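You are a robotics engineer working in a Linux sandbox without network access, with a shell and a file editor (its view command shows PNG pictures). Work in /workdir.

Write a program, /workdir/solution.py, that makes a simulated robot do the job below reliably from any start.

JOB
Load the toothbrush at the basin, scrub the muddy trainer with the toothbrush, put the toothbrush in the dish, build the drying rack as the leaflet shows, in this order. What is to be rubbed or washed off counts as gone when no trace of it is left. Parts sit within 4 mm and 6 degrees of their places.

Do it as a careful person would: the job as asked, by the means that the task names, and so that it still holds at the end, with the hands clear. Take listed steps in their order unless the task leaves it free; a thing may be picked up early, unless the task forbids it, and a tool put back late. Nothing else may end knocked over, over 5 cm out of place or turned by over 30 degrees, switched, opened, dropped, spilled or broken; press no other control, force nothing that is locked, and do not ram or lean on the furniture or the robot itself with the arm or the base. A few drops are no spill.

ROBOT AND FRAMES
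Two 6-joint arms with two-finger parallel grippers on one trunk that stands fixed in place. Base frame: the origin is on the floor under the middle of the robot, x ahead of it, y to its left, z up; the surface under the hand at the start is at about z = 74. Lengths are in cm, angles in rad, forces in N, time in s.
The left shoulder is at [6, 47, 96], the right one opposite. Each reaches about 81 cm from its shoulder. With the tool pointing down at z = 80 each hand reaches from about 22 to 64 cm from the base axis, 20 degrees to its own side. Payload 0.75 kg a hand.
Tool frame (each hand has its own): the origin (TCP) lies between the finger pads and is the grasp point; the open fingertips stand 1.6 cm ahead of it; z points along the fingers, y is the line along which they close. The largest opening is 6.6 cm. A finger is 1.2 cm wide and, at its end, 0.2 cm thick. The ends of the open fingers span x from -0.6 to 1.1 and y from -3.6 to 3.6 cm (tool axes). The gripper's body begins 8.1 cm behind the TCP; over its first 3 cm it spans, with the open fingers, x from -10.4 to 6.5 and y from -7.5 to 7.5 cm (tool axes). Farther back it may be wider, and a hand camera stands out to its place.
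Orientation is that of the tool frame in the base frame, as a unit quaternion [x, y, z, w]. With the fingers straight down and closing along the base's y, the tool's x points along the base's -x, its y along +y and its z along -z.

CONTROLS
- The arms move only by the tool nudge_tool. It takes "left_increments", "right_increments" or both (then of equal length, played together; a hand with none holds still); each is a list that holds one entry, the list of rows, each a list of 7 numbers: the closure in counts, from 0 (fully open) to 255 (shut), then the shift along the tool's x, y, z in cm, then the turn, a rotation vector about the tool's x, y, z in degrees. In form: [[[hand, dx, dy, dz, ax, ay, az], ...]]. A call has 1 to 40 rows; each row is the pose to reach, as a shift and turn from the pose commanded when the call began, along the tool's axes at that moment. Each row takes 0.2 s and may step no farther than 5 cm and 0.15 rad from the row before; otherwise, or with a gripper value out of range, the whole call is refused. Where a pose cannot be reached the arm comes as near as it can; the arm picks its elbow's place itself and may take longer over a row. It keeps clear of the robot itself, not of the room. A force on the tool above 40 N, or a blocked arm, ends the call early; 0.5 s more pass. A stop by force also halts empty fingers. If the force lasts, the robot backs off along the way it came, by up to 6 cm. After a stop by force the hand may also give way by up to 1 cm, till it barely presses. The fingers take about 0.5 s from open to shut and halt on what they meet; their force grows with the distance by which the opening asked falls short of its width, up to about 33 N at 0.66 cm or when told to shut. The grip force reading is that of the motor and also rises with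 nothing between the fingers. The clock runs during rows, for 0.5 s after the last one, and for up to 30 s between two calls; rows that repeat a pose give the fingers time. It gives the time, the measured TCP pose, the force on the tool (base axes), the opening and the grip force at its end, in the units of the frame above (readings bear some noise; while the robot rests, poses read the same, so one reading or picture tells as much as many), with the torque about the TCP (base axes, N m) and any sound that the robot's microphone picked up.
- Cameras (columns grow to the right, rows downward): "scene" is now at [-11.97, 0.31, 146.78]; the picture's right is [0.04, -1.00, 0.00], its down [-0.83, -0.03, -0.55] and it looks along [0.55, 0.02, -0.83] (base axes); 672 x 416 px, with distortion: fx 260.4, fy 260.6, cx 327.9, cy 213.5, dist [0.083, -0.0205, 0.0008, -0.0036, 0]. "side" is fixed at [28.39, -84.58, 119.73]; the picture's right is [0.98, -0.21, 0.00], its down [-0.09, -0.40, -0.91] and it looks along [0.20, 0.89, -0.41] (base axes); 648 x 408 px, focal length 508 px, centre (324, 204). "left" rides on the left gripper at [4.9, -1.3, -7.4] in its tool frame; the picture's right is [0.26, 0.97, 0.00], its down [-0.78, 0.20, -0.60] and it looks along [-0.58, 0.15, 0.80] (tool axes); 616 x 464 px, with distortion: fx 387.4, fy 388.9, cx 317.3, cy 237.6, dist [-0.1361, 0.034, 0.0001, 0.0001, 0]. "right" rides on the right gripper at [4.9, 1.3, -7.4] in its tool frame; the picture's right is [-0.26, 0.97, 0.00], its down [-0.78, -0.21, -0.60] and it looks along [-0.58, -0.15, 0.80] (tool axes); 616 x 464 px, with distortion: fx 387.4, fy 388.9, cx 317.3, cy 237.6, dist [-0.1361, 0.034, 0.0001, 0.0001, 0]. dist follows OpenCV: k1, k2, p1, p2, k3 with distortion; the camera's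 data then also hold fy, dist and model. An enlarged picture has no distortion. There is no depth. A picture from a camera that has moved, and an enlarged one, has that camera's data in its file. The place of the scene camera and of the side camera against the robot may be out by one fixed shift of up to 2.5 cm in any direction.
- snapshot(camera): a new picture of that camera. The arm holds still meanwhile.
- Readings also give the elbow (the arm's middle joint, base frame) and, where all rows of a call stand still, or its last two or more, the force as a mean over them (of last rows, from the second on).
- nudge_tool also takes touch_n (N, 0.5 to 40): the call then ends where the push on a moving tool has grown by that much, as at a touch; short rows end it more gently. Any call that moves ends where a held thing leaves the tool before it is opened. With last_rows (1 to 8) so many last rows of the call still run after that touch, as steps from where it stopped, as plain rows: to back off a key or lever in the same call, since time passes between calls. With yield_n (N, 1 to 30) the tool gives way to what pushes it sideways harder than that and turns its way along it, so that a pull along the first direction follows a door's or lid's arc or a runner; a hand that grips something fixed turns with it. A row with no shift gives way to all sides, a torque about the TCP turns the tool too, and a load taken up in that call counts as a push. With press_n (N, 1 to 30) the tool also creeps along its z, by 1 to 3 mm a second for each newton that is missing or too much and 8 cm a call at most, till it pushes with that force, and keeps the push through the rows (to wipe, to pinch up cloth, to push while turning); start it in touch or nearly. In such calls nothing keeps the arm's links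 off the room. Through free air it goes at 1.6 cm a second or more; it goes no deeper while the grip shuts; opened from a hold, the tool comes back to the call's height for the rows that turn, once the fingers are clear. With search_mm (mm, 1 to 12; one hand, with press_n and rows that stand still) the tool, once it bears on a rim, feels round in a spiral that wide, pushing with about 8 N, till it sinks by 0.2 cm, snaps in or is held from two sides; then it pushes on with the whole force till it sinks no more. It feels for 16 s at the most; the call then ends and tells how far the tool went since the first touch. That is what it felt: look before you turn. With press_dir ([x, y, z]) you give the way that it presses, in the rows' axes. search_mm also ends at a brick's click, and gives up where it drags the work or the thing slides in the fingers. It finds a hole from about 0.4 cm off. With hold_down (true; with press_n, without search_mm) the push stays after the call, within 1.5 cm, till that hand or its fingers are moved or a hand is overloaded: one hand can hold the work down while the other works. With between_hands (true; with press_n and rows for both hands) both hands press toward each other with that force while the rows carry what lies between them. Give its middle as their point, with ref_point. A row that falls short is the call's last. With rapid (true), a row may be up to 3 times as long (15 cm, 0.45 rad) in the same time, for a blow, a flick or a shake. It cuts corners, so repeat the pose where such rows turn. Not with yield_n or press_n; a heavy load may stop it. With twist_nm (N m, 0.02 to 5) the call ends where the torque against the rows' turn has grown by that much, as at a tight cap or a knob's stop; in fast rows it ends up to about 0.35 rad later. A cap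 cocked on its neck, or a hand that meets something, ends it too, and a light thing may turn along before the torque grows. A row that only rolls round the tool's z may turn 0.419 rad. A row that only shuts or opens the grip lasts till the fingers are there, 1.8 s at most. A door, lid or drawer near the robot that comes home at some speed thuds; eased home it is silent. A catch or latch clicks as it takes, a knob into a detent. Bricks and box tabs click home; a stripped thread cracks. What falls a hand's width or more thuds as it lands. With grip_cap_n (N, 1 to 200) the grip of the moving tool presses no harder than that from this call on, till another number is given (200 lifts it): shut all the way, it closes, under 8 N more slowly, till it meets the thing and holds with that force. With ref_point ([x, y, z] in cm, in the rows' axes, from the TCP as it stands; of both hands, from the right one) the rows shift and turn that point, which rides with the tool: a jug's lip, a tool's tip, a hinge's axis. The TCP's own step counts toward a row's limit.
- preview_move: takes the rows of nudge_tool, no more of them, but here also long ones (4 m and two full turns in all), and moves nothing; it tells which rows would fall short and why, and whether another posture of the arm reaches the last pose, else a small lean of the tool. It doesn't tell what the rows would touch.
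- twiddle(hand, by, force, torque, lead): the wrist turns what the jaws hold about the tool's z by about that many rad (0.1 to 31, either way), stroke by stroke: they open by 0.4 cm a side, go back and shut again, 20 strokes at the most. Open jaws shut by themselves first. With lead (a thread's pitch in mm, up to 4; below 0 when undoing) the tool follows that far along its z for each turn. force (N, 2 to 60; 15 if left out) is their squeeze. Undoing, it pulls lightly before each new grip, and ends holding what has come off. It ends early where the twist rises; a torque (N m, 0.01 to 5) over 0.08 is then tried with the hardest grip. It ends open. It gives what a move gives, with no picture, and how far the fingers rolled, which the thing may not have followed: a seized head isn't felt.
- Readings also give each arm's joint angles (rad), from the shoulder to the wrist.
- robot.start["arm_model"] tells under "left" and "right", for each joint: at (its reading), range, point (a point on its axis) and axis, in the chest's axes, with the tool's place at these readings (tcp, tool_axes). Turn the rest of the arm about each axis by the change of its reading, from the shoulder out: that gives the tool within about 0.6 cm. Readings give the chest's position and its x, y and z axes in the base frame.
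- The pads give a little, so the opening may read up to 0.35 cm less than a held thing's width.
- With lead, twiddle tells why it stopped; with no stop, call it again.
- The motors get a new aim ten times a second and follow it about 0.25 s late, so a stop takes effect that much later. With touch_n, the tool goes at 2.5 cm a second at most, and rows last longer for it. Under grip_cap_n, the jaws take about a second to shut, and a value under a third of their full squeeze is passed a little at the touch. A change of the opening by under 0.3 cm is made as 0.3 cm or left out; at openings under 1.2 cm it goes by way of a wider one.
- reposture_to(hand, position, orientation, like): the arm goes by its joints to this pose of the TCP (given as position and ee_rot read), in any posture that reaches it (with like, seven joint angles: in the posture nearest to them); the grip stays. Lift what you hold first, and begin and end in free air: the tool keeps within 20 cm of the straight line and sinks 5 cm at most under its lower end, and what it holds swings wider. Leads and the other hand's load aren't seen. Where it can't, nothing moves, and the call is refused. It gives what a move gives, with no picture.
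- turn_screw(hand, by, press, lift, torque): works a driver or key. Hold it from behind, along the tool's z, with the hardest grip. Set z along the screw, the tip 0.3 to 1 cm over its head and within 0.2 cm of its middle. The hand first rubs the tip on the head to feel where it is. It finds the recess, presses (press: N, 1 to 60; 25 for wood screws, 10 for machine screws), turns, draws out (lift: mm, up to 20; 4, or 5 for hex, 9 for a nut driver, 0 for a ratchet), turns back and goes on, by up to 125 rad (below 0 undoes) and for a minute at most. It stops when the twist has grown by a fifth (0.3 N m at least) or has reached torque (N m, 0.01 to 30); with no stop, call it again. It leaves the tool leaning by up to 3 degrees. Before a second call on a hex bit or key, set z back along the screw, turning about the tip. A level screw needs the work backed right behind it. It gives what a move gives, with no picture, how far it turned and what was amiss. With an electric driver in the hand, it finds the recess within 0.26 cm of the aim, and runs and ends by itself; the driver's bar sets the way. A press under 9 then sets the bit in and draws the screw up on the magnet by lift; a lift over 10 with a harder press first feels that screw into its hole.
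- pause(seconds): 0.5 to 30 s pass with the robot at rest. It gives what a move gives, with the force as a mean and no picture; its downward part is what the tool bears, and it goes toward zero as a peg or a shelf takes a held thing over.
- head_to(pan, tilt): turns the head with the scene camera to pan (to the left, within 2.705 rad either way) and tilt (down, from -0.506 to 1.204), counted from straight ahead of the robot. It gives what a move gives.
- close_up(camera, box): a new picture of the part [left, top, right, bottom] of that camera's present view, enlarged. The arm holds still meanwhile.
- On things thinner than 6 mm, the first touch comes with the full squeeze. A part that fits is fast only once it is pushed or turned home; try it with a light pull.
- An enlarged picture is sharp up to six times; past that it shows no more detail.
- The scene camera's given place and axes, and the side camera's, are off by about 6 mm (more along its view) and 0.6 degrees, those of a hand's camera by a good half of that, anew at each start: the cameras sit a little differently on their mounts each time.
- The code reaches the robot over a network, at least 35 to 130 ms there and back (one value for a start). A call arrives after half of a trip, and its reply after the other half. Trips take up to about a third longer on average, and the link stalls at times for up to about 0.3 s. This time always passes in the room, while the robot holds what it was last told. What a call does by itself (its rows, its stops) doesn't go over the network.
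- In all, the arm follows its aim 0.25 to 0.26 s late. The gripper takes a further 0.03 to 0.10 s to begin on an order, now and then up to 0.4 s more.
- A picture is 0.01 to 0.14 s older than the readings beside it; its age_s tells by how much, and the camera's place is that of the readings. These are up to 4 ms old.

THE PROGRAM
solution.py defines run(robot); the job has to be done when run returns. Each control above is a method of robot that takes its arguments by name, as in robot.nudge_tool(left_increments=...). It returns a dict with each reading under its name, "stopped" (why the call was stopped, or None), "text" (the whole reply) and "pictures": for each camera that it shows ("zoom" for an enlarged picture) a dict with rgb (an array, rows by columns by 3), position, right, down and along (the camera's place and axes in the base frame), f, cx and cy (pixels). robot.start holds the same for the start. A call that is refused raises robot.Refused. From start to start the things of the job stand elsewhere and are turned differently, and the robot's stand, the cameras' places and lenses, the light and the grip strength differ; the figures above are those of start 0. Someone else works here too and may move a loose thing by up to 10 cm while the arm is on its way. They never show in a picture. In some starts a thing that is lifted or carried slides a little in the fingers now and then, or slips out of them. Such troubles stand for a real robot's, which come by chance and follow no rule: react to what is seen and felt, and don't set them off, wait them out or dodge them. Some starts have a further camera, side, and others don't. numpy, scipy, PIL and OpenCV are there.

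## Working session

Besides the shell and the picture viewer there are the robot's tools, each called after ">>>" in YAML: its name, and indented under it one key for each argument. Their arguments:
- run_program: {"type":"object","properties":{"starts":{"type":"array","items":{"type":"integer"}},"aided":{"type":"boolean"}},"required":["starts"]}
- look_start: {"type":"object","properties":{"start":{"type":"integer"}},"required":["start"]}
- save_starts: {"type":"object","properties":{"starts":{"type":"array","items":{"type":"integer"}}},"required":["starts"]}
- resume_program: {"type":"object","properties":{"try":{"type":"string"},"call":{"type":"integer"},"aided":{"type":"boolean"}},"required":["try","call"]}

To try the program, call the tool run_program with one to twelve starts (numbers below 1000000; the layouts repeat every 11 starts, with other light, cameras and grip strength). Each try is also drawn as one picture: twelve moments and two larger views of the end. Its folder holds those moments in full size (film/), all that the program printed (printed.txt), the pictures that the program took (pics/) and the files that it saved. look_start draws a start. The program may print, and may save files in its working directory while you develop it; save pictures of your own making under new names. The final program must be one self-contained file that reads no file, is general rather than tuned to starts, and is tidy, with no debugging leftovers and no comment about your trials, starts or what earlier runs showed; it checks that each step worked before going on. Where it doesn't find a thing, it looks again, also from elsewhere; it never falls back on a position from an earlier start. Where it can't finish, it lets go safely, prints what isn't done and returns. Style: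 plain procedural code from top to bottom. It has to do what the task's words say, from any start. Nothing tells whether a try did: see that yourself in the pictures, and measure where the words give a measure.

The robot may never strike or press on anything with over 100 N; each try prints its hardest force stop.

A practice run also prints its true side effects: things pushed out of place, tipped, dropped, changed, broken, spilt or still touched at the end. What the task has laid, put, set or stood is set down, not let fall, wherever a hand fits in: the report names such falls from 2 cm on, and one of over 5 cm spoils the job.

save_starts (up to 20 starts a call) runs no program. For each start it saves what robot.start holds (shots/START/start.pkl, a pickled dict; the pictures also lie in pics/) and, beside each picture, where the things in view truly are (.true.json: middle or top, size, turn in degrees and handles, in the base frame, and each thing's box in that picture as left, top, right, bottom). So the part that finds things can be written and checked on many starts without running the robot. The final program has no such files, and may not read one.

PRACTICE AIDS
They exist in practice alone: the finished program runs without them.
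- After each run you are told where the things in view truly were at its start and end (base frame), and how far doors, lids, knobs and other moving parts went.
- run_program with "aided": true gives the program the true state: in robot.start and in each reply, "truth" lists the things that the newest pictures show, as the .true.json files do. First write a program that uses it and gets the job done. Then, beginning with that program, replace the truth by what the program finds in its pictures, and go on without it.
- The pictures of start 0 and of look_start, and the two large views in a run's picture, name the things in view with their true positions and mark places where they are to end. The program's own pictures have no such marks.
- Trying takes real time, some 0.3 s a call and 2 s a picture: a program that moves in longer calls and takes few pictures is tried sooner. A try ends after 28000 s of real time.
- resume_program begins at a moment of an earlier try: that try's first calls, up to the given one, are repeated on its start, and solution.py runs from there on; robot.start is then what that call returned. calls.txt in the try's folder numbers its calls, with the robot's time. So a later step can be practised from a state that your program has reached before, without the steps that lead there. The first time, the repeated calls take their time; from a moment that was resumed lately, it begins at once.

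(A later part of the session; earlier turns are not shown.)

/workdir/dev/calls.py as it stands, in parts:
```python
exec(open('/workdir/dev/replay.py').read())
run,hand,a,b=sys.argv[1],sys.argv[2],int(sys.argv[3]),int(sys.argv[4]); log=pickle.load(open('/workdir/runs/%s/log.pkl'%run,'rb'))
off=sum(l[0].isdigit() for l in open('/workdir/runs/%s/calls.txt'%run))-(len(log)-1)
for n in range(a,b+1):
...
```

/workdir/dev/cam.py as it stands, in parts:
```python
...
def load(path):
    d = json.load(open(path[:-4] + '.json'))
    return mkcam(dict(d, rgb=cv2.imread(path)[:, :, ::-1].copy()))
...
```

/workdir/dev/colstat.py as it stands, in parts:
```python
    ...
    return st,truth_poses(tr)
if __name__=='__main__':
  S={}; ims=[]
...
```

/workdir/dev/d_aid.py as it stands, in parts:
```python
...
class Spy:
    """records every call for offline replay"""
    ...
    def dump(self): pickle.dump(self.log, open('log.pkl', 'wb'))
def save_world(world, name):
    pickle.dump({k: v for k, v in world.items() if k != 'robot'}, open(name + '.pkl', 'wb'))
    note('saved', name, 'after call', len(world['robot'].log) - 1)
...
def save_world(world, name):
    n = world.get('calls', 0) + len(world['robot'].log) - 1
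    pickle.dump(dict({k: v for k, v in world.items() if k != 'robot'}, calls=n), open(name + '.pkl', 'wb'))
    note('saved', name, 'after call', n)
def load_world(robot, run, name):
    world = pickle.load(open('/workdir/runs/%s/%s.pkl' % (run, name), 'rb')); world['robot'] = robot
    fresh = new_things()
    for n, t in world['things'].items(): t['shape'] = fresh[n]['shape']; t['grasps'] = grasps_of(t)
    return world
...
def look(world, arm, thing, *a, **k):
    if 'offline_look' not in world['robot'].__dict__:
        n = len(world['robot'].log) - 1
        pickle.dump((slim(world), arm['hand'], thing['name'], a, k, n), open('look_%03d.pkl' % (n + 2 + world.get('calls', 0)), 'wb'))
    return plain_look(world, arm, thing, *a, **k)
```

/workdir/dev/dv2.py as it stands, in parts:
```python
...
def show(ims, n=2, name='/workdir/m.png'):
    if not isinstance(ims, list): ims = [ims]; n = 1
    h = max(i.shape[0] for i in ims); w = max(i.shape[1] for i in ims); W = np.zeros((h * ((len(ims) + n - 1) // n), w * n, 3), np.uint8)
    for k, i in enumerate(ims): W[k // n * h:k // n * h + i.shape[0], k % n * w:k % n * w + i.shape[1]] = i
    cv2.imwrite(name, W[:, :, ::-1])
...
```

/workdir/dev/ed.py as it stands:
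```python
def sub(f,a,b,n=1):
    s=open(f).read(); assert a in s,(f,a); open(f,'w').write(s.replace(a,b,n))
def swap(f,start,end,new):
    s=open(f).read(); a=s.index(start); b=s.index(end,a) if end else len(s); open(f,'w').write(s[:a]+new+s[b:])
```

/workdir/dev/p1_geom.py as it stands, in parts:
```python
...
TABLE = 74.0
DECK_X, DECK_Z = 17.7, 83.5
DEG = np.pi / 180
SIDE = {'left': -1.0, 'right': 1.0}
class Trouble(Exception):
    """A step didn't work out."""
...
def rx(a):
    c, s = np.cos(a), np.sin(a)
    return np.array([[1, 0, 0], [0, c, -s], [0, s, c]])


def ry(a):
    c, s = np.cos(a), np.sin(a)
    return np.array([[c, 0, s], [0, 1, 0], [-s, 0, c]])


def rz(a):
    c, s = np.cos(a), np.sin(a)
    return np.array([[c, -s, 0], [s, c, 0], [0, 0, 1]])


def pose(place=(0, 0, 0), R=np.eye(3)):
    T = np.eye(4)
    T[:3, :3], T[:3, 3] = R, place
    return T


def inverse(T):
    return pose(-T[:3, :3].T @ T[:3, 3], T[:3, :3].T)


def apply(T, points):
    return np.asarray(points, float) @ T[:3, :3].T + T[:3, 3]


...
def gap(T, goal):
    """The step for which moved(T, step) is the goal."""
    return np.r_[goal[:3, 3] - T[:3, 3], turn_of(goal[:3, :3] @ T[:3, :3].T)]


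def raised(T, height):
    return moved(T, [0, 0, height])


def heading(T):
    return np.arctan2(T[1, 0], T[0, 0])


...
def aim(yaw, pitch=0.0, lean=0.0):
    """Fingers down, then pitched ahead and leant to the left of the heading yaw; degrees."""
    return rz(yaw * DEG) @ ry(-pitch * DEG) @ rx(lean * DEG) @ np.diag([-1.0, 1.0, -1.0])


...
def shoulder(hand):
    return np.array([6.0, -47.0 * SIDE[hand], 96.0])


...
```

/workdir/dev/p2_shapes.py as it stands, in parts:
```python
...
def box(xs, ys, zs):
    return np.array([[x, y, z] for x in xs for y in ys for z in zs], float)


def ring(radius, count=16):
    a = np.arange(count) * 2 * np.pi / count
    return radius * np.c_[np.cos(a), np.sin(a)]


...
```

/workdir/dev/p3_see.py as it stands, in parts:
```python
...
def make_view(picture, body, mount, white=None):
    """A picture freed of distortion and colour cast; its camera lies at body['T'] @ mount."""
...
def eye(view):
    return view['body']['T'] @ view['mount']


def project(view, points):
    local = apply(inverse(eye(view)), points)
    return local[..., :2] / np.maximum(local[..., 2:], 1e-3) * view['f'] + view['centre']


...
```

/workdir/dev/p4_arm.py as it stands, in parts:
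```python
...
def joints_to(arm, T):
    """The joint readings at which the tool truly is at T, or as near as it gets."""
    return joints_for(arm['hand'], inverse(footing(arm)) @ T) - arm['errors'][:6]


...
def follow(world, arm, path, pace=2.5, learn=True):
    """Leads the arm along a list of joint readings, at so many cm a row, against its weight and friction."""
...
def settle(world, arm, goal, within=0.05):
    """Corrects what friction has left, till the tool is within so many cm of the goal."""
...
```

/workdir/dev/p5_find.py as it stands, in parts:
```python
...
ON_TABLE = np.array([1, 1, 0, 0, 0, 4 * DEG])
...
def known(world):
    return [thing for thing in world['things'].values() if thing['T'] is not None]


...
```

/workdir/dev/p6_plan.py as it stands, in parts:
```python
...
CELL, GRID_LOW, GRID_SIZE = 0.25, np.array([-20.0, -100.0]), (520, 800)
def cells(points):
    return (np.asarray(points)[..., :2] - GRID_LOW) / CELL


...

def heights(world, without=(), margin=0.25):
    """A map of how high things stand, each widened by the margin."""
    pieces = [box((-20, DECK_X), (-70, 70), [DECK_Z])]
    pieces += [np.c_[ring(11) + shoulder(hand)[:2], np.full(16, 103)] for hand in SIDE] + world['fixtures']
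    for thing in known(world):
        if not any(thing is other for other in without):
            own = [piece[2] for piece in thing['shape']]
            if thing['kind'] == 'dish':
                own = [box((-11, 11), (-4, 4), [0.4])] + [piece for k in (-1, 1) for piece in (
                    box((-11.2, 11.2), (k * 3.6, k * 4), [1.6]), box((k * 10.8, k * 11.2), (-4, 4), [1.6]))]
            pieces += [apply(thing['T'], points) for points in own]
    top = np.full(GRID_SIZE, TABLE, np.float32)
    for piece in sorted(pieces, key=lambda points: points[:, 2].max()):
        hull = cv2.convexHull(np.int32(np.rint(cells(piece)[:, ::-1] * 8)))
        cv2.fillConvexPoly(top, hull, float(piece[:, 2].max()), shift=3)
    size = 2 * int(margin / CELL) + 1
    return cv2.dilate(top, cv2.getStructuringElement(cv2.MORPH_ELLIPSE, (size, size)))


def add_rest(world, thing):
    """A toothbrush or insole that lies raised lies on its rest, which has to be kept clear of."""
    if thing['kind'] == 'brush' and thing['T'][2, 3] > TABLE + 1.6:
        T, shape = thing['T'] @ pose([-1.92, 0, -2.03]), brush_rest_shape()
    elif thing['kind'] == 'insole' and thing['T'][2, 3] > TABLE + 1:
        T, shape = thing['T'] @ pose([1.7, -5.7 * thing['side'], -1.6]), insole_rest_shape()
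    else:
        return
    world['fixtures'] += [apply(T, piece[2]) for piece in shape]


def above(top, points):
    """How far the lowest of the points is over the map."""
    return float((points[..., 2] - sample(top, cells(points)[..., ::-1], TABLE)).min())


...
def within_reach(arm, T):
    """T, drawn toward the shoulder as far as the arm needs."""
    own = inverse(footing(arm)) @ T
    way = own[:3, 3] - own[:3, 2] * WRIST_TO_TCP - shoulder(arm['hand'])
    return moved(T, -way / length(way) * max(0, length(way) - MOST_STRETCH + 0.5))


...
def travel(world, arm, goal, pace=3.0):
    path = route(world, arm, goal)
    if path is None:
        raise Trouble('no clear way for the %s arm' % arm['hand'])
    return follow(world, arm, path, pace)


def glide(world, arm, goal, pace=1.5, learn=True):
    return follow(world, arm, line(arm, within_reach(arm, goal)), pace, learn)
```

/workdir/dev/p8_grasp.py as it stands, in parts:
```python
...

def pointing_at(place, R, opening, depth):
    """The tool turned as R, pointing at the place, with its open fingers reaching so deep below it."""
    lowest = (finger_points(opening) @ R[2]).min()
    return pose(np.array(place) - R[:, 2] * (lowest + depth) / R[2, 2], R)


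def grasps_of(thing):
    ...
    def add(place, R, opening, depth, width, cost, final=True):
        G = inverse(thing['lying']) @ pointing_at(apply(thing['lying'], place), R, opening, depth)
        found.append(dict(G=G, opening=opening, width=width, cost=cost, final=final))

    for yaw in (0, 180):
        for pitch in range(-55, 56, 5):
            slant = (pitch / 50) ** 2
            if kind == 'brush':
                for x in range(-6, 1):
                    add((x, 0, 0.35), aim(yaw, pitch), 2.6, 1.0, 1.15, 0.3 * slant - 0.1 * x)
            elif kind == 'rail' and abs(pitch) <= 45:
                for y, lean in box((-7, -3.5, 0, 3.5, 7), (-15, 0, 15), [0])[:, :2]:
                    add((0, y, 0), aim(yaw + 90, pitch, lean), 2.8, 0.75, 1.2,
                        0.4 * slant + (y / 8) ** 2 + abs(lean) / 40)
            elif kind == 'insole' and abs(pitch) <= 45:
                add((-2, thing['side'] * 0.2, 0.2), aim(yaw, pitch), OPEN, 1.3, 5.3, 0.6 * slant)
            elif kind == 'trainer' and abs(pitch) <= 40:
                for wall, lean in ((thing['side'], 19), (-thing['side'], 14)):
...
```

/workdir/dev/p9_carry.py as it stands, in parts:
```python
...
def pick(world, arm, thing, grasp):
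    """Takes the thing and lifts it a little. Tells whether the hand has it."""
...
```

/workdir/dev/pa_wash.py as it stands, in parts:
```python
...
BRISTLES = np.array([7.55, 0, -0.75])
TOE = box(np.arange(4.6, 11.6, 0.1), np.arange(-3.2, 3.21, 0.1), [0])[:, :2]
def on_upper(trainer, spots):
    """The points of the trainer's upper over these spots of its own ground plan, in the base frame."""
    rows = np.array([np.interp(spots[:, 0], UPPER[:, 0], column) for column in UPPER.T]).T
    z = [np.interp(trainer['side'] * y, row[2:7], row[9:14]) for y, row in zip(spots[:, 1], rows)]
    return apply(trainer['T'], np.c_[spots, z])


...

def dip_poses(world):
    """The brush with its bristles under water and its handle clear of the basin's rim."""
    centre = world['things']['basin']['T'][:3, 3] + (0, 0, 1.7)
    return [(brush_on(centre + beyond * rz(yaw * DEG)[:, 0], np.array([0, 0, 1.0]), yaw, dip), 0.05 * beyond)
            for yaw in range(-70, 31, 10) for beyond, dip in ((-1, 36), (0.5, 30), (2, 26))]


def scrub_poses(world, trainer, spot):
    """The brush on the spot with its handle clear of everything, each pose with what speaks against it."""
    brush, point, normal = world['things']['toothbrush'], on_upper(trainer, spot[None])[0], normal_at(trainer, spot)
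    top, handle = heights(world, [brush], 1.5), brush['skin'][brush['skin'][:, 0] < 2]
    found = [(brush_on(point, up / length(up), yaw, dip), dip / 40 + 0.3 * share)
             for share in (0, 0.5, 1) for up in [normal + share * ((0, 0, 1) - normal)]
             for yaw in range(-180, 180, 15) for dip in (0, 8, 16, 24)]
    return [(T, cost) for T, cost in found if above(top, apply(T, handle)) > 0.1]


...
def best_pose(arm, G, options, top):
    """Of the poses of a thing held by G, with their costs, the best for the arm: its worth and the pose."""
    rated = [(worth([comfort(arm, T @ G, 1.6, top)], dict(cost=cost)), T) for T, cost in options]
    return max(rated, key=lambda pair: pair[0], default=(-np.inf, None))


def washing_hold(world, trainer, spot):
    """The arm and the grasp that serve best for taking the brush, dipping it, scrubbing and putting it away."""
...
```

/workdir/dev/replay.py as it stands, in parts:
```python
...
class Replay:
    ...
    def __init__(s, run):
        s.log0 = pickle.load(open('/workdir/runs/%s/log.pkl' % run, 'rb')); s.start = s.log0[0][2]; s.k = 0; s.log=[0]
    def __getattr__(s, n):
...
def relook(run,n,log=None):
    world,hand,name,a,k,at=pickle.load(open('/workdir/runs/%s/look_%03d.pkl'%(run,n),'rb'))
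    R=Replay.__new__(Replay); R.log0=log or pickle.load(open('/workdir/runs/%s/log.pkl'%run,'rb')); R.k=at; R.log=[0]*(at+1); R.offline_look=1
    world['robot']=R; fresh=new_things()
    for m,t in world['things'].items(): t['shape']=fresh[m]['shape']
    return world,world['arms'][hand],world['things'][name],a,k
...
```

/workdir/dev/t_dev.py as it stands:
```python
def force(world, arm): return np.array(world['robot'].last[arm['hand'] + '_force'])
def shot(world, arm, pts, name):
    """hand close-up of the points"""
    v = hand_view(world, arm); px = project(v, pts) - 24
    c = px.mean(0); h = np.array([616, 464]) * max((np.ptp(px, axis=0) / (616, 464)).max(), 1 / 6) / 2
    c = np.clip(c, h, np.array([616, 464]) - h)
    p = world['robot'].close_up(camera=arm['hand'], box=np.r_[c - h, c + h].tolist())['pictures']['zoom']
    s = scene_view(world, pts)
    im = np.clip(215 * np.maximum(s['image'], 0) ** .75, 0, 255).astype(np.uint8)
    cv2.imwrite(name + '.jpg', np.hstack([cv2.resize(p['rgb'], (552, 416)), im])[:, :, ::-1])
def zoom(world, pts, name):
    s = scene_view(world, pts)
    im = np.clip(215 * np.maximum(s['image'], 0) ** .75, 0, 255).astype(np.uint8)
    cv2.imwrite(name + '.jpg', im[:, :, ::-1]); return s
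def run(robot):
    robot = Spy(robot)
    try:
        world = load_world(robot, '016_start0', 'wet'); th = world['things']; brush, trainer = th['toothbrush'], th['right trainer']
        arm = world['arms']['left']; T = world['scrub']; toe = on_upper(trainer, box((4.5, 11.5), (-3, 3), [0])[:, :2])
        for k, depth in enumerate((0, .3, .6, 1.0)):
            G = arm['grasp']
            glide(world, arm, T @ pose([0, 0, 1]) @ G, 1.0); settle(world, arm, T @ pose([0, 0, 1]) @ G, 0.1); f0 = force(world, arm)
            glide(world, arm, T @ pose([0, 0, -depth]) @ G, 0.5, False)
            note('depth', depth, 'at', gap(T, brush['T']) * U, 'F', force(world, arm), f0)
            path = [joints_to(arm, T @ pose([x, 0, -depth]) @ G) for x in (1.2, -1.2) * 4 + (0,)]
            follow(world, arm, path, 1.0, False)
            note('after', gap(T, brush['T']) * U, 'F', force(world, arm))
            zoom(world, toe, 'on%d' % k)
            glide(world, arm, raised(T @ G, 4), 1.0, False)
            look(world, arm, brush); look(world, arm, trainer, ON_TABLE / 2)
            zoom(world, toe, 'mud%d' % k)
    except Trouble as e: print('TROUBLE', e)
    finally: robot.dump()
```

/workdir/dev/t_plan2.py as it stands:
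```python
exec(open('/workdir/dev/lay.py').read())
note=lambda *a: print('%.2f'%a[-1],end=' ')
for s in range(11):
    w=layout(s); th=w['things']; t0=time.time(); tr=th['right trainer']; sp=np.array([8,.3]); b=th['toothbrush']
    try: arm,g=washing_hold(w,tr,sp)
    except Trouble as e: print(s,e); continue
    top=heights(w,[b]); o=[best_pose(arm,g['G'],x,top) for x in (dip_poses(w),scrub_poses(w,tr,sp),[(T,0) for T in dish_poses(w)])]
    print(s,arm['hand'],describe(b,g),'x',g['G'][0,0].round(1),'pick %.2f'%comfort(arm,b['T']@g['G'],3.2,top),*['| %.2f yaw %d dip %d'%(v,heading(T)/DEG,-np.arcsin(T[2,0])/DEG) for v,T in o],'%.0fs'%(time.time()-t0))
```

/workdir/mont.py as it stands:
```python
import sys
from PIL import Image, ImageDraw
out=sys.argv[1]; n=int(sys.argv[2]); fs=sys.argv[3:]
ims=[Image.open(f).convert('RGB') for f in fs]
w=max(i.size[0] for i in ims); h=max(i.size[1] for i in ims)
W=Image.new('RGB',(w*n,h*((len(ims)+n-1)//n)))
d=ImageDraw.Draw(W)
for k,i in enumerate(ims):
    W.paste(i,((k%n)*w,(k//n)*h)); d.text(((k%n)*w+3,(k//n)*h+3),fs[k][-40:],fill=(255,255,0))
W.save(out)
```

View /workdir/m.png

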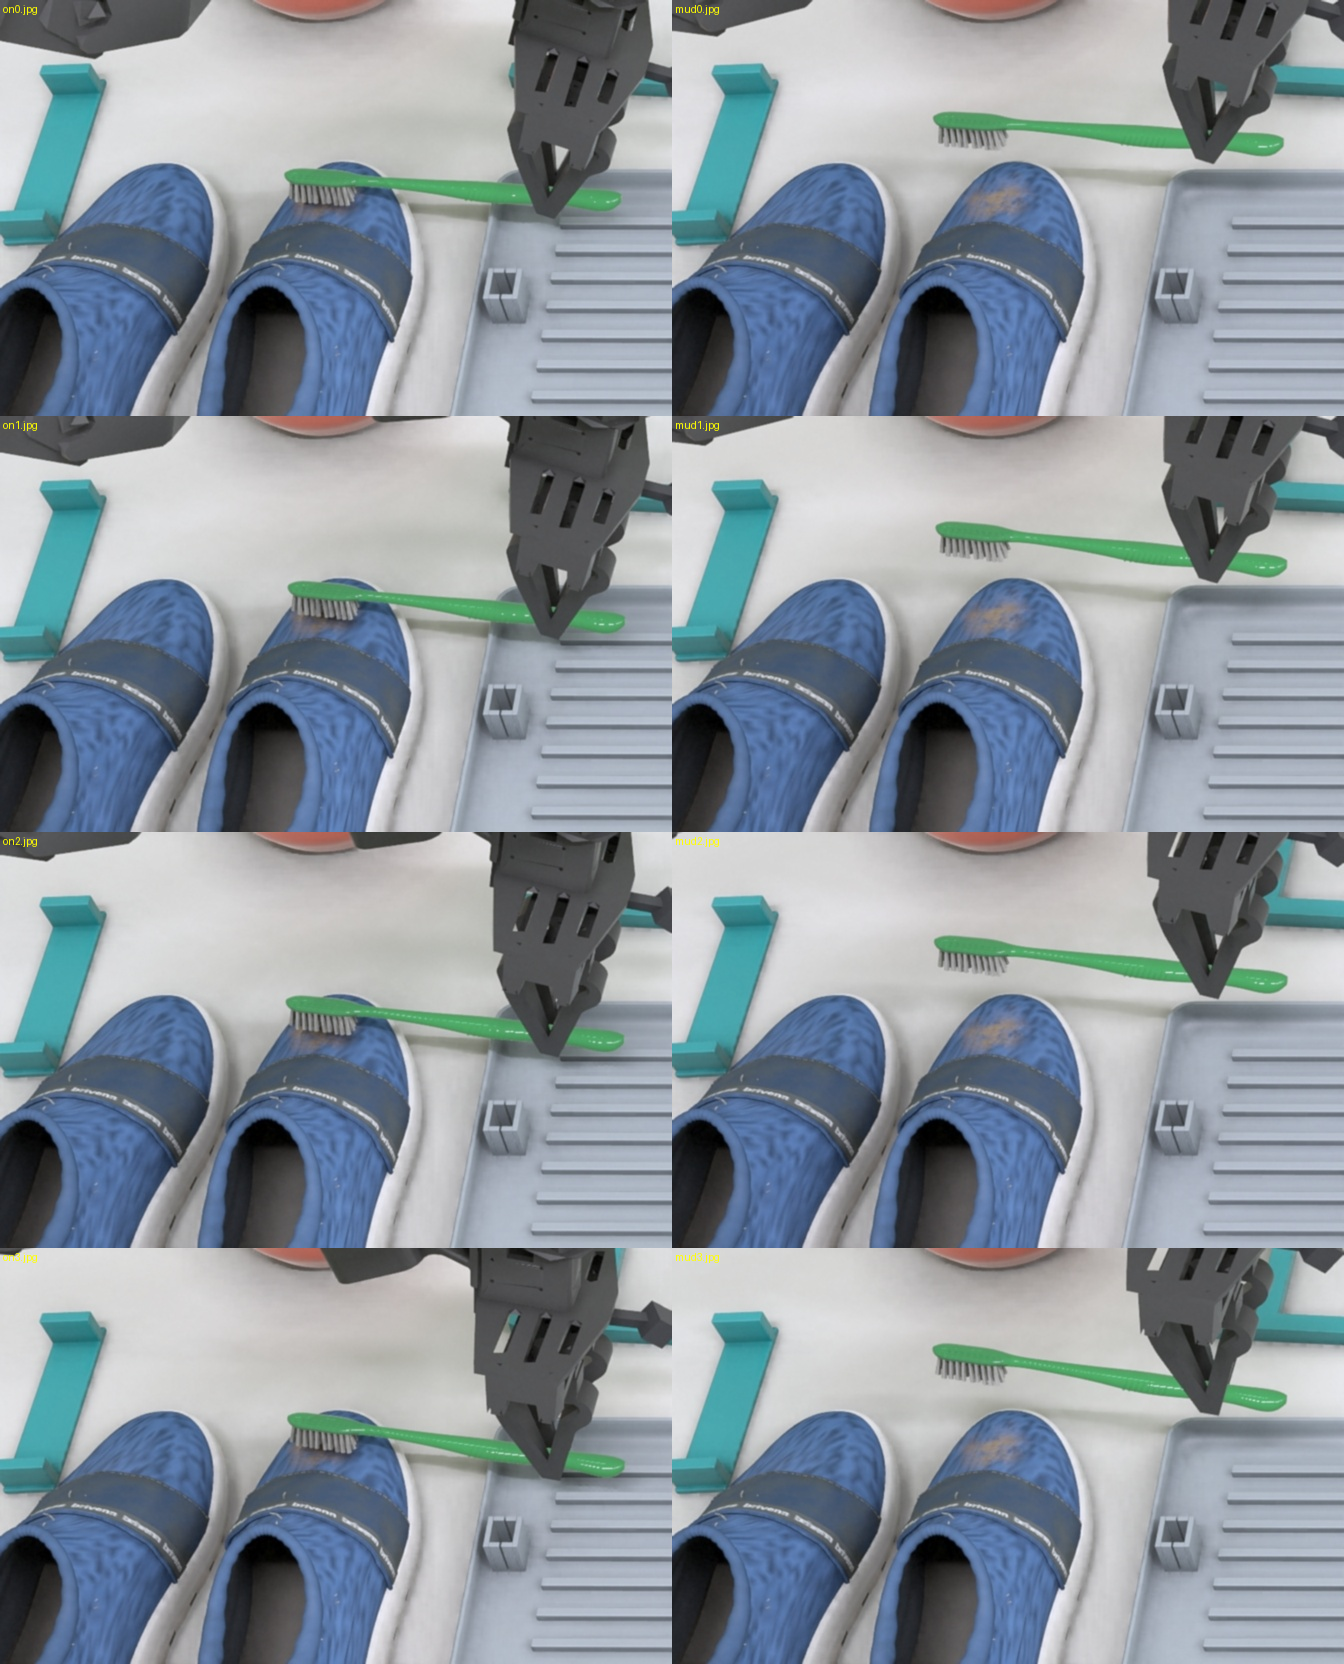

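```bash
cd /workdir/dev && cat > mudmap.py <<'E'
exec(open('/workdir/dev/replay.py').read())
def mudmaps(run, ns):
    log=pickle.load(open('/workdir/runs/%s/log.pkl'%run,'rb')); ims=[]
    off=sum(l[0].isdigit() for l in open('/workdir/runs/%s/calls.txt'%run))-(len(log)-1)
    for n in ns:
        world,arm,thing,a,k=relook(run,n,log); look(world,arm,thing,*a,**k)
        p=log[n+1-off][2]['pictures']['zoom']; v=make_view(p,world['scene'],np.eye(4))
        pts=on_upper(thing,TOE); px=np.float32(project(v,pts)).reshape(70,65,2)
        c=cv2.remap(v['image'],px[...,0],px[...,1],cv2.INTER_LINEAR)[::-1,::-1]
        m=(c[...,0]-c[...,2])/(c[...,0]+c[...,2]); base=np.median(m)
        print(n,'base %.2f sum %.1f max %.2f'%(base,np.maximum(m-base-.06,0)[12:55,10:55].sum(),(m-base)[12:55,10:55].max()))
        ims+=[cv2.resize(np.clip(300*c**.75,0,255).astype(np.uint8),None,fx=5,fy=5),cv2.resize(np.repeat(np.clip((m-base+.1)*400,0,255).astype(np.uint8)[...,None],3,2),None,fx=5,fy=5)]
    show(ims[0::2]+ims[1::2],len(ns))
import os; os.makedirs('/tmp/rd',exist_ok=True); os.chdir('/tmp/rd'); note=lambda *a:0
if __name__=='__main__': mudmaps(sys.argv[1],list(map(int,sys.argv[2:])))
E
python3 mudmap.py 017_start0 89 99 111 121; python3 - <<'E'
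import pickle
log=pickle.load(open('/workdir/runs/017_start0/log.pkl','rb'))
print(log[5][2]['text'])
for t in log[-1][2]['truth']: print(t)
E
```

```text
89 base -0.27 sum 114.9 max 0.42
99 base -0.26 sum 116.3 max 0.42
111 base -0.27 sum 114.7 max 0.42
121 base -0.27 sum 103.6 max 0.41
time: 94.3
left_position: [44.45, 22.42, 84.87]
left_ee_rot: [-0.665, 0.706, 0.244, 0.009]
left_force: [6.4, -4.2, -3.9]
left_ft_torque: [-0.16, -0.07, 0.03]
left_gripper_width: 1.06
left_grip_force: 33.2
left_joint angles: [0.616, 0.836, 0.0, 1.049, -0.112, 1.738, 2.136]
left_elbow: [27.39, 31.79, 111.71]
right_position: [27.07, -62.08, 107.51]
right_ee_rot: [0.001, 1.0, 0.005, -0.009]
right_force: [2.3, -0.5, -0.4]
right_ft_torque: [-0.1, -0.03, -0.04]
right_gripper_width: 6.61
right_grip_force: 0.0
right_joint angles: [-0.62, -0.316, 0.0, 1.85, -0.002, 1.628, -0.62]
right_elbow: [2.99, -44.89, 126.39]
left joints allow a turn about the tool's z of: [5.061, -0.873]
chest position: [-0.02, -0.0, 96.0]
chest axes: [[1.0, 0.0, 0.0], [0.0, 1.0, 0.0], [0.0, 0.0, 1.0]]
head pan, tilt: [0.035, 0.988]
{'name': 'toothbrush', 'centre': [44.0, 26.8, 83.8], 'size': [18.3, 1.3, 1.5], 'yaw': 88.0, 'tilt': 163, 'foot_top_z': [81.6, 85.9]}
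{'name': 'basin', 'centre': [67.3, 40.6, 77.0], 'size': [15.0, 15.0, 6.1], 'yaw': -162.0, 'tilt': 0, 'foot_top_z': [74.0, 80.1]}
{'name': 'muddy trainer', 'centre': [35.4, 33.8, 79.3], 'size': [25.8, 9.5, 10.6], 'yaw': 5.0, 'tilt': 0, 'foot_top_z': [74.0, 84.6]}
{'name': 'dish', 'top': [34.3, 61.7, 74.4], 'size': [7.4, 21.8], 'yaw': -88.0}
{'name': 'rack tray', 'centre': [33.9, 10.9, 75.4], 'size': [30.0, 30.0, 2.8], 'yaw': -89.0, 'tilt': 0, 'foot_top_z': [74.0, 76.8]}
{'name': 'side frame', 'centre': [63.0, 18.8, 74.6], 'size': [1.2, 14.6, 16.5], 'yaw': 88.0, 'tilt': 90, 'foot_top_z': [74.0, 75.2]}
{'name': 'cross rail', 'centre': [37.3, -8.7, 74.9], 'size': [30.4, 1.8, 1.8], 'yaw': -2.0, 'tilt': 0, 'foot_top_z': [74.0, 75.8]}
{'name': 'side frame', 'centre': [61.8, -2.9, 74.6], 'size': [1.2, 14.6, 16.5], 'yaw': 92.0, 'tilt': 90, 'foot_top_z': [74.0, 75.2]}
{'name': 'cross rail', 'centre': [38.0, -15.4, 74.9], 'size': [30.4, 1.8, 1.8], 'yaw': 0.0, 'tilt': 0, 'foot_top_z': [74.0, 75.8]}
{'name': 'washed trainer', 'centre': [35.0, 45.5, 79.3], 'size': [25.8, 9.5, 10.6], 'yaw': 0.0, 'tilt': 0, 'foot_top_z': [74.0, 84.6]}
{'name': 'left washed insole', 'centre': [35.8, -23.7, 75.8], 'size': [12.5, 6.6, 0.4], 'yaw': 1.0, 'tilt': 0, 'foot_top_z': [75.6, 76.0]}
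{'name': 'right washed insole', 'centre': [36.0, -35.5, 75.8], 'size': [12.5, 6.6, 0.4], 'yaw': 1.0, 'tilt': 0, 'foot_top_z': [75.6, 76.0]}
{'name': 'brush rest', 'centre': [50.0, 53.7, 75.1], 'size': [3.0, 13.0, 2.2], 'yaw': -85.0, 'tilt': 0, 'foot_top_z': [74.0, 76.2]}
{'name': 'dish', 'centre': [34.3, 61.7, 74.8], 'size': [8.0, 22.5, 1.6], 'yaw': -88.0, 'tilt': 0, 'foot_top_z': [74.0, 75.6]}
```

View /workdir/m.png

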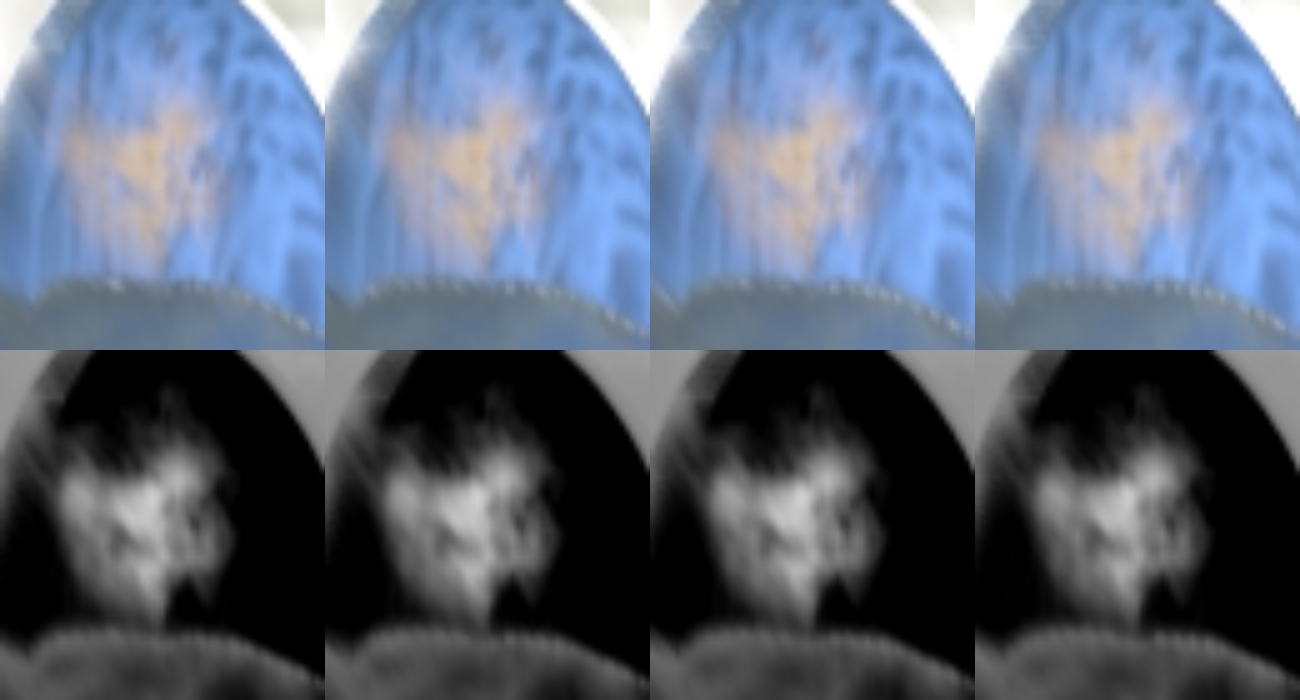

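```bash
cd /workdir/dev && python3 - <<'E'
from ed import *
swap('p6_plan.py','def heights','def add_rest','''def solid(thing):
    """The thing as pieces with flat tops, in its own frame; the dish and the basin are hollow."""
    if thing['kind'] == 'dish':
        return [box((-11, 11), (-4, 4), [0.4])] + [piece for k in (-1, 1) for piece in (
            box((-11.2, 11.2), (k * 3.6, k * 4), [1.6]), box((k * 10.8, k * 11.2), (-4, 4), [1.6]))]
    if thing['kind'] == 'basin':
        return [np.c_[np.r_[ring(inner, 24)[[k - 1, k]], ring(7.6, 24)[[k - 1, k]]], np.full(4, z)]
                for inner, z in ((0, 0.5), (4.4, 1.5), (5.6, 3.4), (6.5, 6.1)) for k in range(24)]
    return [piece[2] for piece in thing['shape']]


def heights(world, without=(), margin=0.25):
    """A map of how high things stand, each widened by the margin."""
    pieces = [box((-20, DECK_X), (-70, 70), [DECK_Z])]
    pieces += [np.c_[ring(11) + shoulder(hand)[:2], np.full(16, 103)] for hand in SIDE] + world['fixtures']
    for thing in known(world):
        if not any(thing is other for other in without):
            pieces += [apply(thing['T'], points) for points in solid(thing)]
    top = np.full(GRID_SIZE, TABLE, np.float32)
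    for piece in sorted(pieces, key=lambda points: points[:, 2].max()):
        hull = cv2.convexHull(np.int32(np.rint(cells(piece)[:, ::-1] * 8)))
        cv2.fillConvexPoly(top, hull, float(piece[:, 2].max()), shift=3)
    size = 2 * int(margin / CELL) + 1
    return cv2.dilate(top, cv2.getStructuringElement(cv2.MORPH_ELLIPSE, (size, size)))


''')
sub('p8_grasp.py','''                for x in range(-6, 1):
                    add((x, 0, 0.35), aim(yaw, pitch), 2.6, 1.0, 1.15, 0.3 * slant - 0.1 * x)''','''                add((BRUSH_HOLD[0], 0, 0.48), aim(yaw, pitch), 2.6, BRUSH_HOLD[1], 1.15, 0.5 * slant)''')
sub('p8_grasp.py','def pointing_at','''BRUSH_HOLD = [7.2, 0.55]


def pointing_at''')
swap('pa_wash.py','def dip_poses','def scrub_poses','''def dip_poses(world):
    """The brush with its bristles under water and its handle clear of the basin's rim."""
    brush = world['things']['toothbrush']
    top, centre = heights(world, [brush], 0.5), world['things']['basin']['T'][:3, 3] + (0, 0, 1.9)
    found = [(pose(centre + (x, 0, 0), rz(yaw * DEG) @ ry(dip * DEG) @ rx(roll * DEG)) @ pose(-BRISTLES),
              (dip / 90) ** 2 + (roll / 70) ** 2 - x / 15)
             for x in (0, -2.2) for yaw in range(-180, 180, 15) for dip in (32, 40, 48) for roll in range(-48, 49, 12)]
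    return [(T, cost) for T, cost in found if above(top, apply(T, brush['skin'])) > 0.3]


''')
swap('t_dev.py','def run(robot)',None,'''def scrub_test(world, arm, T, depths, tag):
    th = world['things']; brush, trainer = th['toothbrush'], th['right trainer']; toe = on_upper(trainer, box((4.5, 11.5), (-3, 3), [0])[:, :2])
    for k, depth in enumerate(depths):
        G = arm['grasp']
        glide(world, arm, T @ pose([0, 0, 1]) @ G, 1.0); settle(world, arm, T @ pose([0, 0, 1]) @ G, 0.1); f0 = force(world, arm)
        glide(world, arm, T @ pose([0, 0, -depth]) @ G, 0.5, False)
        note('depth', depth, 'at', gap(T, brush['T']) * U, 'F', force(world, arm), f0)
        path = [joints_to(arm, T @ pose([x, 0, -depth]) @ G) for x in (1.2, -1.2) * 4 + (0,)]
        follow(world, arm, path, 1.0, False)
        note('after', gap(T, brush['T']) * U, 'F', force(world, arm))
        zoom(world, toe, 'on%s%d' % (tag, k))
        glide(world, arm, raised(T @ G, 6), 1.0, False); T0 = trainer['T']
        look(world, arm, brush); look(world, arm, trainer, ON_TABLE / 2)
        zoom(world, toe, 'mud%s%d' % (tag, k)); T = trainer['T'] @ inverse(T0) @ T
def run(robot):
    robot = Spy(robot)
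    try:
        world = load_world(robot, '011_start0', 'ready'); th = world['things']; brush, trainer = th['toothbrush'], th['right trainer']
        world['fixtures'] = []
        for t in th.values(): add_rest(world, t)
        for a in world['arms'].values(): a.setdefault('adrift', False)
        sp = np.array([8, .3])
        arm, grasp = washing_hold(world, trainer, sp); note(arm['hand'], grasp['G'][:3, 3], grasp['G'][:3, 2], grasp['G'][:3, 0])
        if not pick(world, arm, brush, grasp): raise Trouble('pick')
        save_world(world, 'brush')
        top = heights(world, [brush]); T = best_pose(arm, arm['grasp'], dip_poses(world), top)[1]; note('dip pose', T[:3, 0], T[:3, 2])
        travel(world, arm, within_reach(arm, raised(T @ arm['grasp'], 6)))
        look(world, arm, brush); look(world, arm, th['basin'], ON_TABLE / 2)
        glide(world, arm, T @ arm['grasp'], 1.0); note('dip', gap(brush['T'], T) * U)
        robot.pause(seconds=2)
        zoom(world, apply(brush['T'], box((4, 10), (-2, 2), (-2, 2))), 'in')
        glide(world, arm, raised(T @ arm['grasp'], 6), 1.0)
        T = best_pose(arm, arm['grasp'], scrub_poses(world, trainer, sp), top)[1]; note('scrub pose', heading(T) / DEG, T[:3, 2])
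        travel(world, arm, raised(T @ arm['grasp'], 4))
        look(world, arm, brush); look(world, arm, trainer, ON_TABLE / 2)
        world['scrub'] = T
        save_world(world, 'wet')
        scrub_test(world, arm, T, (.1, .4, .8), '')
    except Trouble as e: print('TROUBLE', e)
    finally: robot.dump()
''')
E
time python3 t_plan2.py;  ./build.sh d_aid.py t_dev.py
```

```text
-0.28 0 left at [7.1 0.  1.6] z [ 0.09  0.   -1.  ] cost 0.01 x -1.0 pick 1.00 | -0.13 yaw -165 dip 32 | -0.15 yaw -149 dip -7 | -0.00 yaw 0 dip 0 2s
-0.58 1 left at [7.  0.  1.6] z [ 0.17  0.   -0.98] cost 0.02 x -1.0 pick 1.00 | -0.41 yaw -180 dip 39 | -0.15 yaw -119 dip -4 | -0.00 yaw 0 dip 0 2s
-0.77 2 left at [6.6 0.  1.4] z [ 0.57 -0.   -0.82] cost 0.24 x 0.8 pick 0.79 | -0.28 yaw 90 dip 32 | -0.20 yaw -134 dip -2 | -0.00 yaw -179 dip 0 2s
-inf 3 no arm can bring the toothbrush to the basin and the trainer
-0.28 4 left at [6.9 0.  1.7] z [ 0.26  0.   -0.97] cost 0.04 x -1.0 pick 1.00 | -0.24 yaw -150 dip 39 | -0.00 yaw -132 dip -12 | -0.00 yaw 173 dip 0 1s
-inf 5 no arm can bring the toothbrush to the basin and the trainer
-inf 6 no arm can bring the toothbrush to the basin and the trainer
-0.57 7 left at [7.1 0.  1.6] z [ 0.09  0.   -1.  ] cost 0.01 x -1.0 pick 1.00 | -0.41 yaw 150 dip 39 | -0.15 yaw -179 dip -8 | -0.00 yaw -3 dip 0 2s
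-inf 8 no arm can bring the toothbrush to the basin and the trainer
-0.34 9 left at [7.  0.  1.5] z [ 0.17 -0.   -0.98] cost 0.02 x 1.0 pick 0.57 | -0.13 yaw -180 dip 32 | -0.00 yaw 164 dip -17 | -0.00 yaw 158 dip 0 3s
-1.41 10 left at [6.8 0.  1.7] z [ 0.34  0.   -0.94] cost 0.08 x -0.9 pick 0.85 | -0.16 yaw -165 dip 32 | -0.15 yaw -134 dip -4 | -inf yaw 13 dip 0 2s
1561 ../solution.py
real	0m34.501s
user	0m34.559s
sys	0m0.096s
```

>>> resume_program:
  try: "011_start0"
  call: 42
  aided: true

```text
start 0: the program ran to its end; ended at 138 s after 69 calls; force stops 0; side effects: green toothbrush is still touched; picture: runs/018_start0/film.png
truly, at the start (base frame, cm): toothbrush middle [51.9, 53.9, 76.0], turned 5.0 degrees; basin middle [67.3, 40.6, 77.0], turned -162.0 degrees; muddy trainer middle [35.5, 33.7, 79.3], turned 3.0 degrees; dish top [34.3, 61.7, 74.4], turned -88.0 degrees; rack tray middle [33.9, 10.9, 75.4], turned -89.0 degrees; side frame middle [63.0, 18.8, 74.6], turned 88.0 degrees; cross rail middle [37.3, -8.7, 74.9], turned -2.0 degrees; side frame middle [61.8, -2.9, 74.6], turned 92.0 degrees; cross rail middle [38.0, -15.4, 74.9], turned 0.0 degrees; washed trainer middle [35.0, 45.5, 79.3], turned 0.0 degrees; left washed insole middle [35.8, -23.7, 75.8], turned 1.0 degrees; right washed insole middle [36.0, -35.5, 75.8], turned 1.0 degrees; insole ball middle [44.9, -23.7, 75.8], turned to -0.0 degrees (shut -50.0, open 65.0); insole toe middle [50.2, -24.0, 75.8], turned to 0.0 degrees (shut -50.0, open 65.0); brush rest middle [50.0, 53.7, 75.1], turned -85.0 degrees; insole rest middle [42.4, -29.5, 74.8], turned -89.0 degrees
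truly, at the end (base frame, cm): toothbrush middle [48.8, 35.7, 83.5], turned -168.0 degrees; basin middle [67.3, 40.6, 77.0], turned -162.0 degrees; muddy trainer middle [31.6, 33.3, 79.3], turned 0.0 degrees; dish top [34.3, 61.7, 74.4], turned -88.0 degrees; rack tray middle [33.9, 10.9, 75.4], turned -89.0 degrees; side frame middle [63.0, 18.8, 74.6], turned 88.0 degrees; cross rail middle [37.3, -8.7, 74.9], turned -2.0 degrees; side frame middle [61.8, -2.9, 74.6], turned 92.0 degrees; cross rail middle [38.0, -15.4, 74.9], turned 0.0 degrees; washed trainer middle [35.0, 45.5, 79.3], turned 0.0 degrees; left washed insole middle [35.8, -23.7, 75.8], turned 1.0 degrees; right washed insole middle [36.0, -35.5, 75.8], turned 1.0 degrees; brush rest middle [50.0, 53.7, 75.1], turned -85.0 degrees; dish middle [34.3, 61.7, 74.8], turned -88.0 degrees
truly, parts that move: insole ball turns from -50 (shut) to 65 (open) degrees: -0 at the start, -0 to -0 on the way, -0 at the end; insole toe turns from -50 (shut) to 65 (open) degrees: 0 at the start, 0 to 0 on the way, 0 at the end
```

```bash
cd /workdir/runs/018_start0 && cat notes.txt printed.txt; python3 /workdir/mont.py /workdir/m.png 2 on0.jpg mud0.jpg on1.jpg mud1.jpg on2.jpg mud2.jpg in.jpg
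```

```text
washing hold -0.28
left [7.1  0.   1.59] [ 0.09  0.   -1.  ] [-1.    0.   -0.09]
look toothbrush hand [-0.08  0.01 -0.09 -0.    0.03 -0.01] thing [ 0.12 -0.01  0.    0.   -0.   -0.05] 0.96 1077 #45 err [0.18 0.1  0.03] yaw 4.8/5.0 tilt 0.0/180
at grasp [ 0.09  0.03 -0.02 -0.    0.   -0.1 ]
width 1.14 [ 0.08  0.02 -0.03  0.    0.02 -0.04]
width 1.14
look toothbrush hand [ 0.01  0.02  0.05 -0.07 -0.04 -0.02] thing [-0.01  0.04  0.07  2.91 -0.34 -0.17] 0.97 892 #55 err [0.18 0.13 0.02] yaw 4.4/5.0 tilt 2.9/180
saved brush after call 55
dip pose [-0.82 -0.22 -0.53] [-0.51 -0.14  0.85]
look toothbrush hand [-0.12 -0.06 -0.21 -0.04  0.11 -0.01] thing [-0.29 -0.01  0.27 -0.11 -2.3   0.04] 1.00 425 #59 err [-0.34  0.06  0.58] yaw -164.6/-165.0 tilt 34.3/148
look basin hand [-0.03 -0.02 -0.07  0.02  0.06  0.02] thing [-0.   -0.01  0.   -0.   -0.   -0.12] 0.97 1017 #61 err [-0.03  0.13 -3.  ] yaw 1.4/-162.0 tilt 0.0/0
dip [-0.07 -0.26 -0.11 -0.07  0.17  0.14]
scrub pose -165.00 [-0.13 -0.04  0.99]
look toothbrush hand [ 0.01  0.02  0.07 -0.03  0.21  0.09] thing [-0.1   0.05  0.25  0.46 -1.69  0.44] 0.99 429 #68 err [-0.18  0.1   0.83] yaw -164.5/-165.0 tilt 9.3/174
look right trainer hand [ 0.01  0.01 -0.   -0.04  0.22  0.04] thing [-0.01 -0.    0.   -0.   -0.   -0.06] 0.93 1720 #70 err [0.06 0.06 0.  ] yaw 3.3/3.0 tilt 0.0/0
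saved wet after call 70
depth 0.10 at [-0.05  0.09  0.13  0.17 -0.05 -0.09] F [-3.3  0.5  8.8] [10.6 -3.6 -4.7]
after [ 0.1   0.07  0.09 -0.01  0.11  0.31] F [10.7 -3.  -4.2]
look toothbrush hand [-0.04  0.02  0.03 -0.04  0.19  0.01] thing [-0.23  0.15 -1.31 -2.82 11.36  1.69] 0.85 484 #81 err [-0.06  0.22  1.49] yaw -163.2/-164.0 tilt 3.5/165
look right trainer hand [ 0.02  0.02  0.02 -0.08  0.13  0.07] thing [-0.58 -0.11  0.    0.   -0.   -0.58] 0.92 1718 #83 err [0.08 0.04 0.  ] yaw 2.8/3.0 tilt 0.0/0
depth 0.40 at [ 0.25  0.   -0.06 -0.05 -0.51 -0.32] F [-1.4  0.1  9.9] [-6.8  2.7  1.2]
after [ 0.25  0.11 -0.4  -0.1   0.13 -0.15] F [ 9.7 -3.1 -5.4]
look toothbrush hand [ 0.03  0.01  0.04 -0.07  0.1   0.04] thing [-0.05  0.17 -1.32 -1.04 10.6   1.8 ] 0.94 431 #96 err [0.02 0.26 1.72] yaw -163.9/-165.0 tilt 3.1/163
look right trainer hand [ 0.02  0.02  0.04 -0.15  0.1   0.06] thing [-1.38 -0.16  0.    0.   -0.   -0.73] 0.90 1508 #98 err [0.11 0.08 0.  ] yaw 2.0/2.0 tilt 0.0/0
depth 0.80 at [ 0.5   0.13 -0.41  0.01 -0.57  0.2 ] F [-7.   3.4  8.2] [-3.9  3.3  3. ]
after [ 0.16 -0.04 -0.74  0.13 -0.19 -0.11] F [ 8.2 -3.1 -4.4]
look toothbrush hand [ 0.02  0.01 -0.02  0.06  0.01 -0.03] thing [ 0.07  0.09 -0.88 -0.15  6.72  0.81] 0.82 507 #108 err [0.05 0.27 2.04] yaw -165.7/-168.0 tilt 2.3/163
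look right trainer hand [ 0.01  0.01  0.    0.01 -0.01  0.  ] thing [-1.91 -0.2  -0.    0.    0.   -2.06] 0.86 1057 #110 err [ 0.1  -0.02  0.  ] yaw -0.0/0.0 tilt 0.0/0
```

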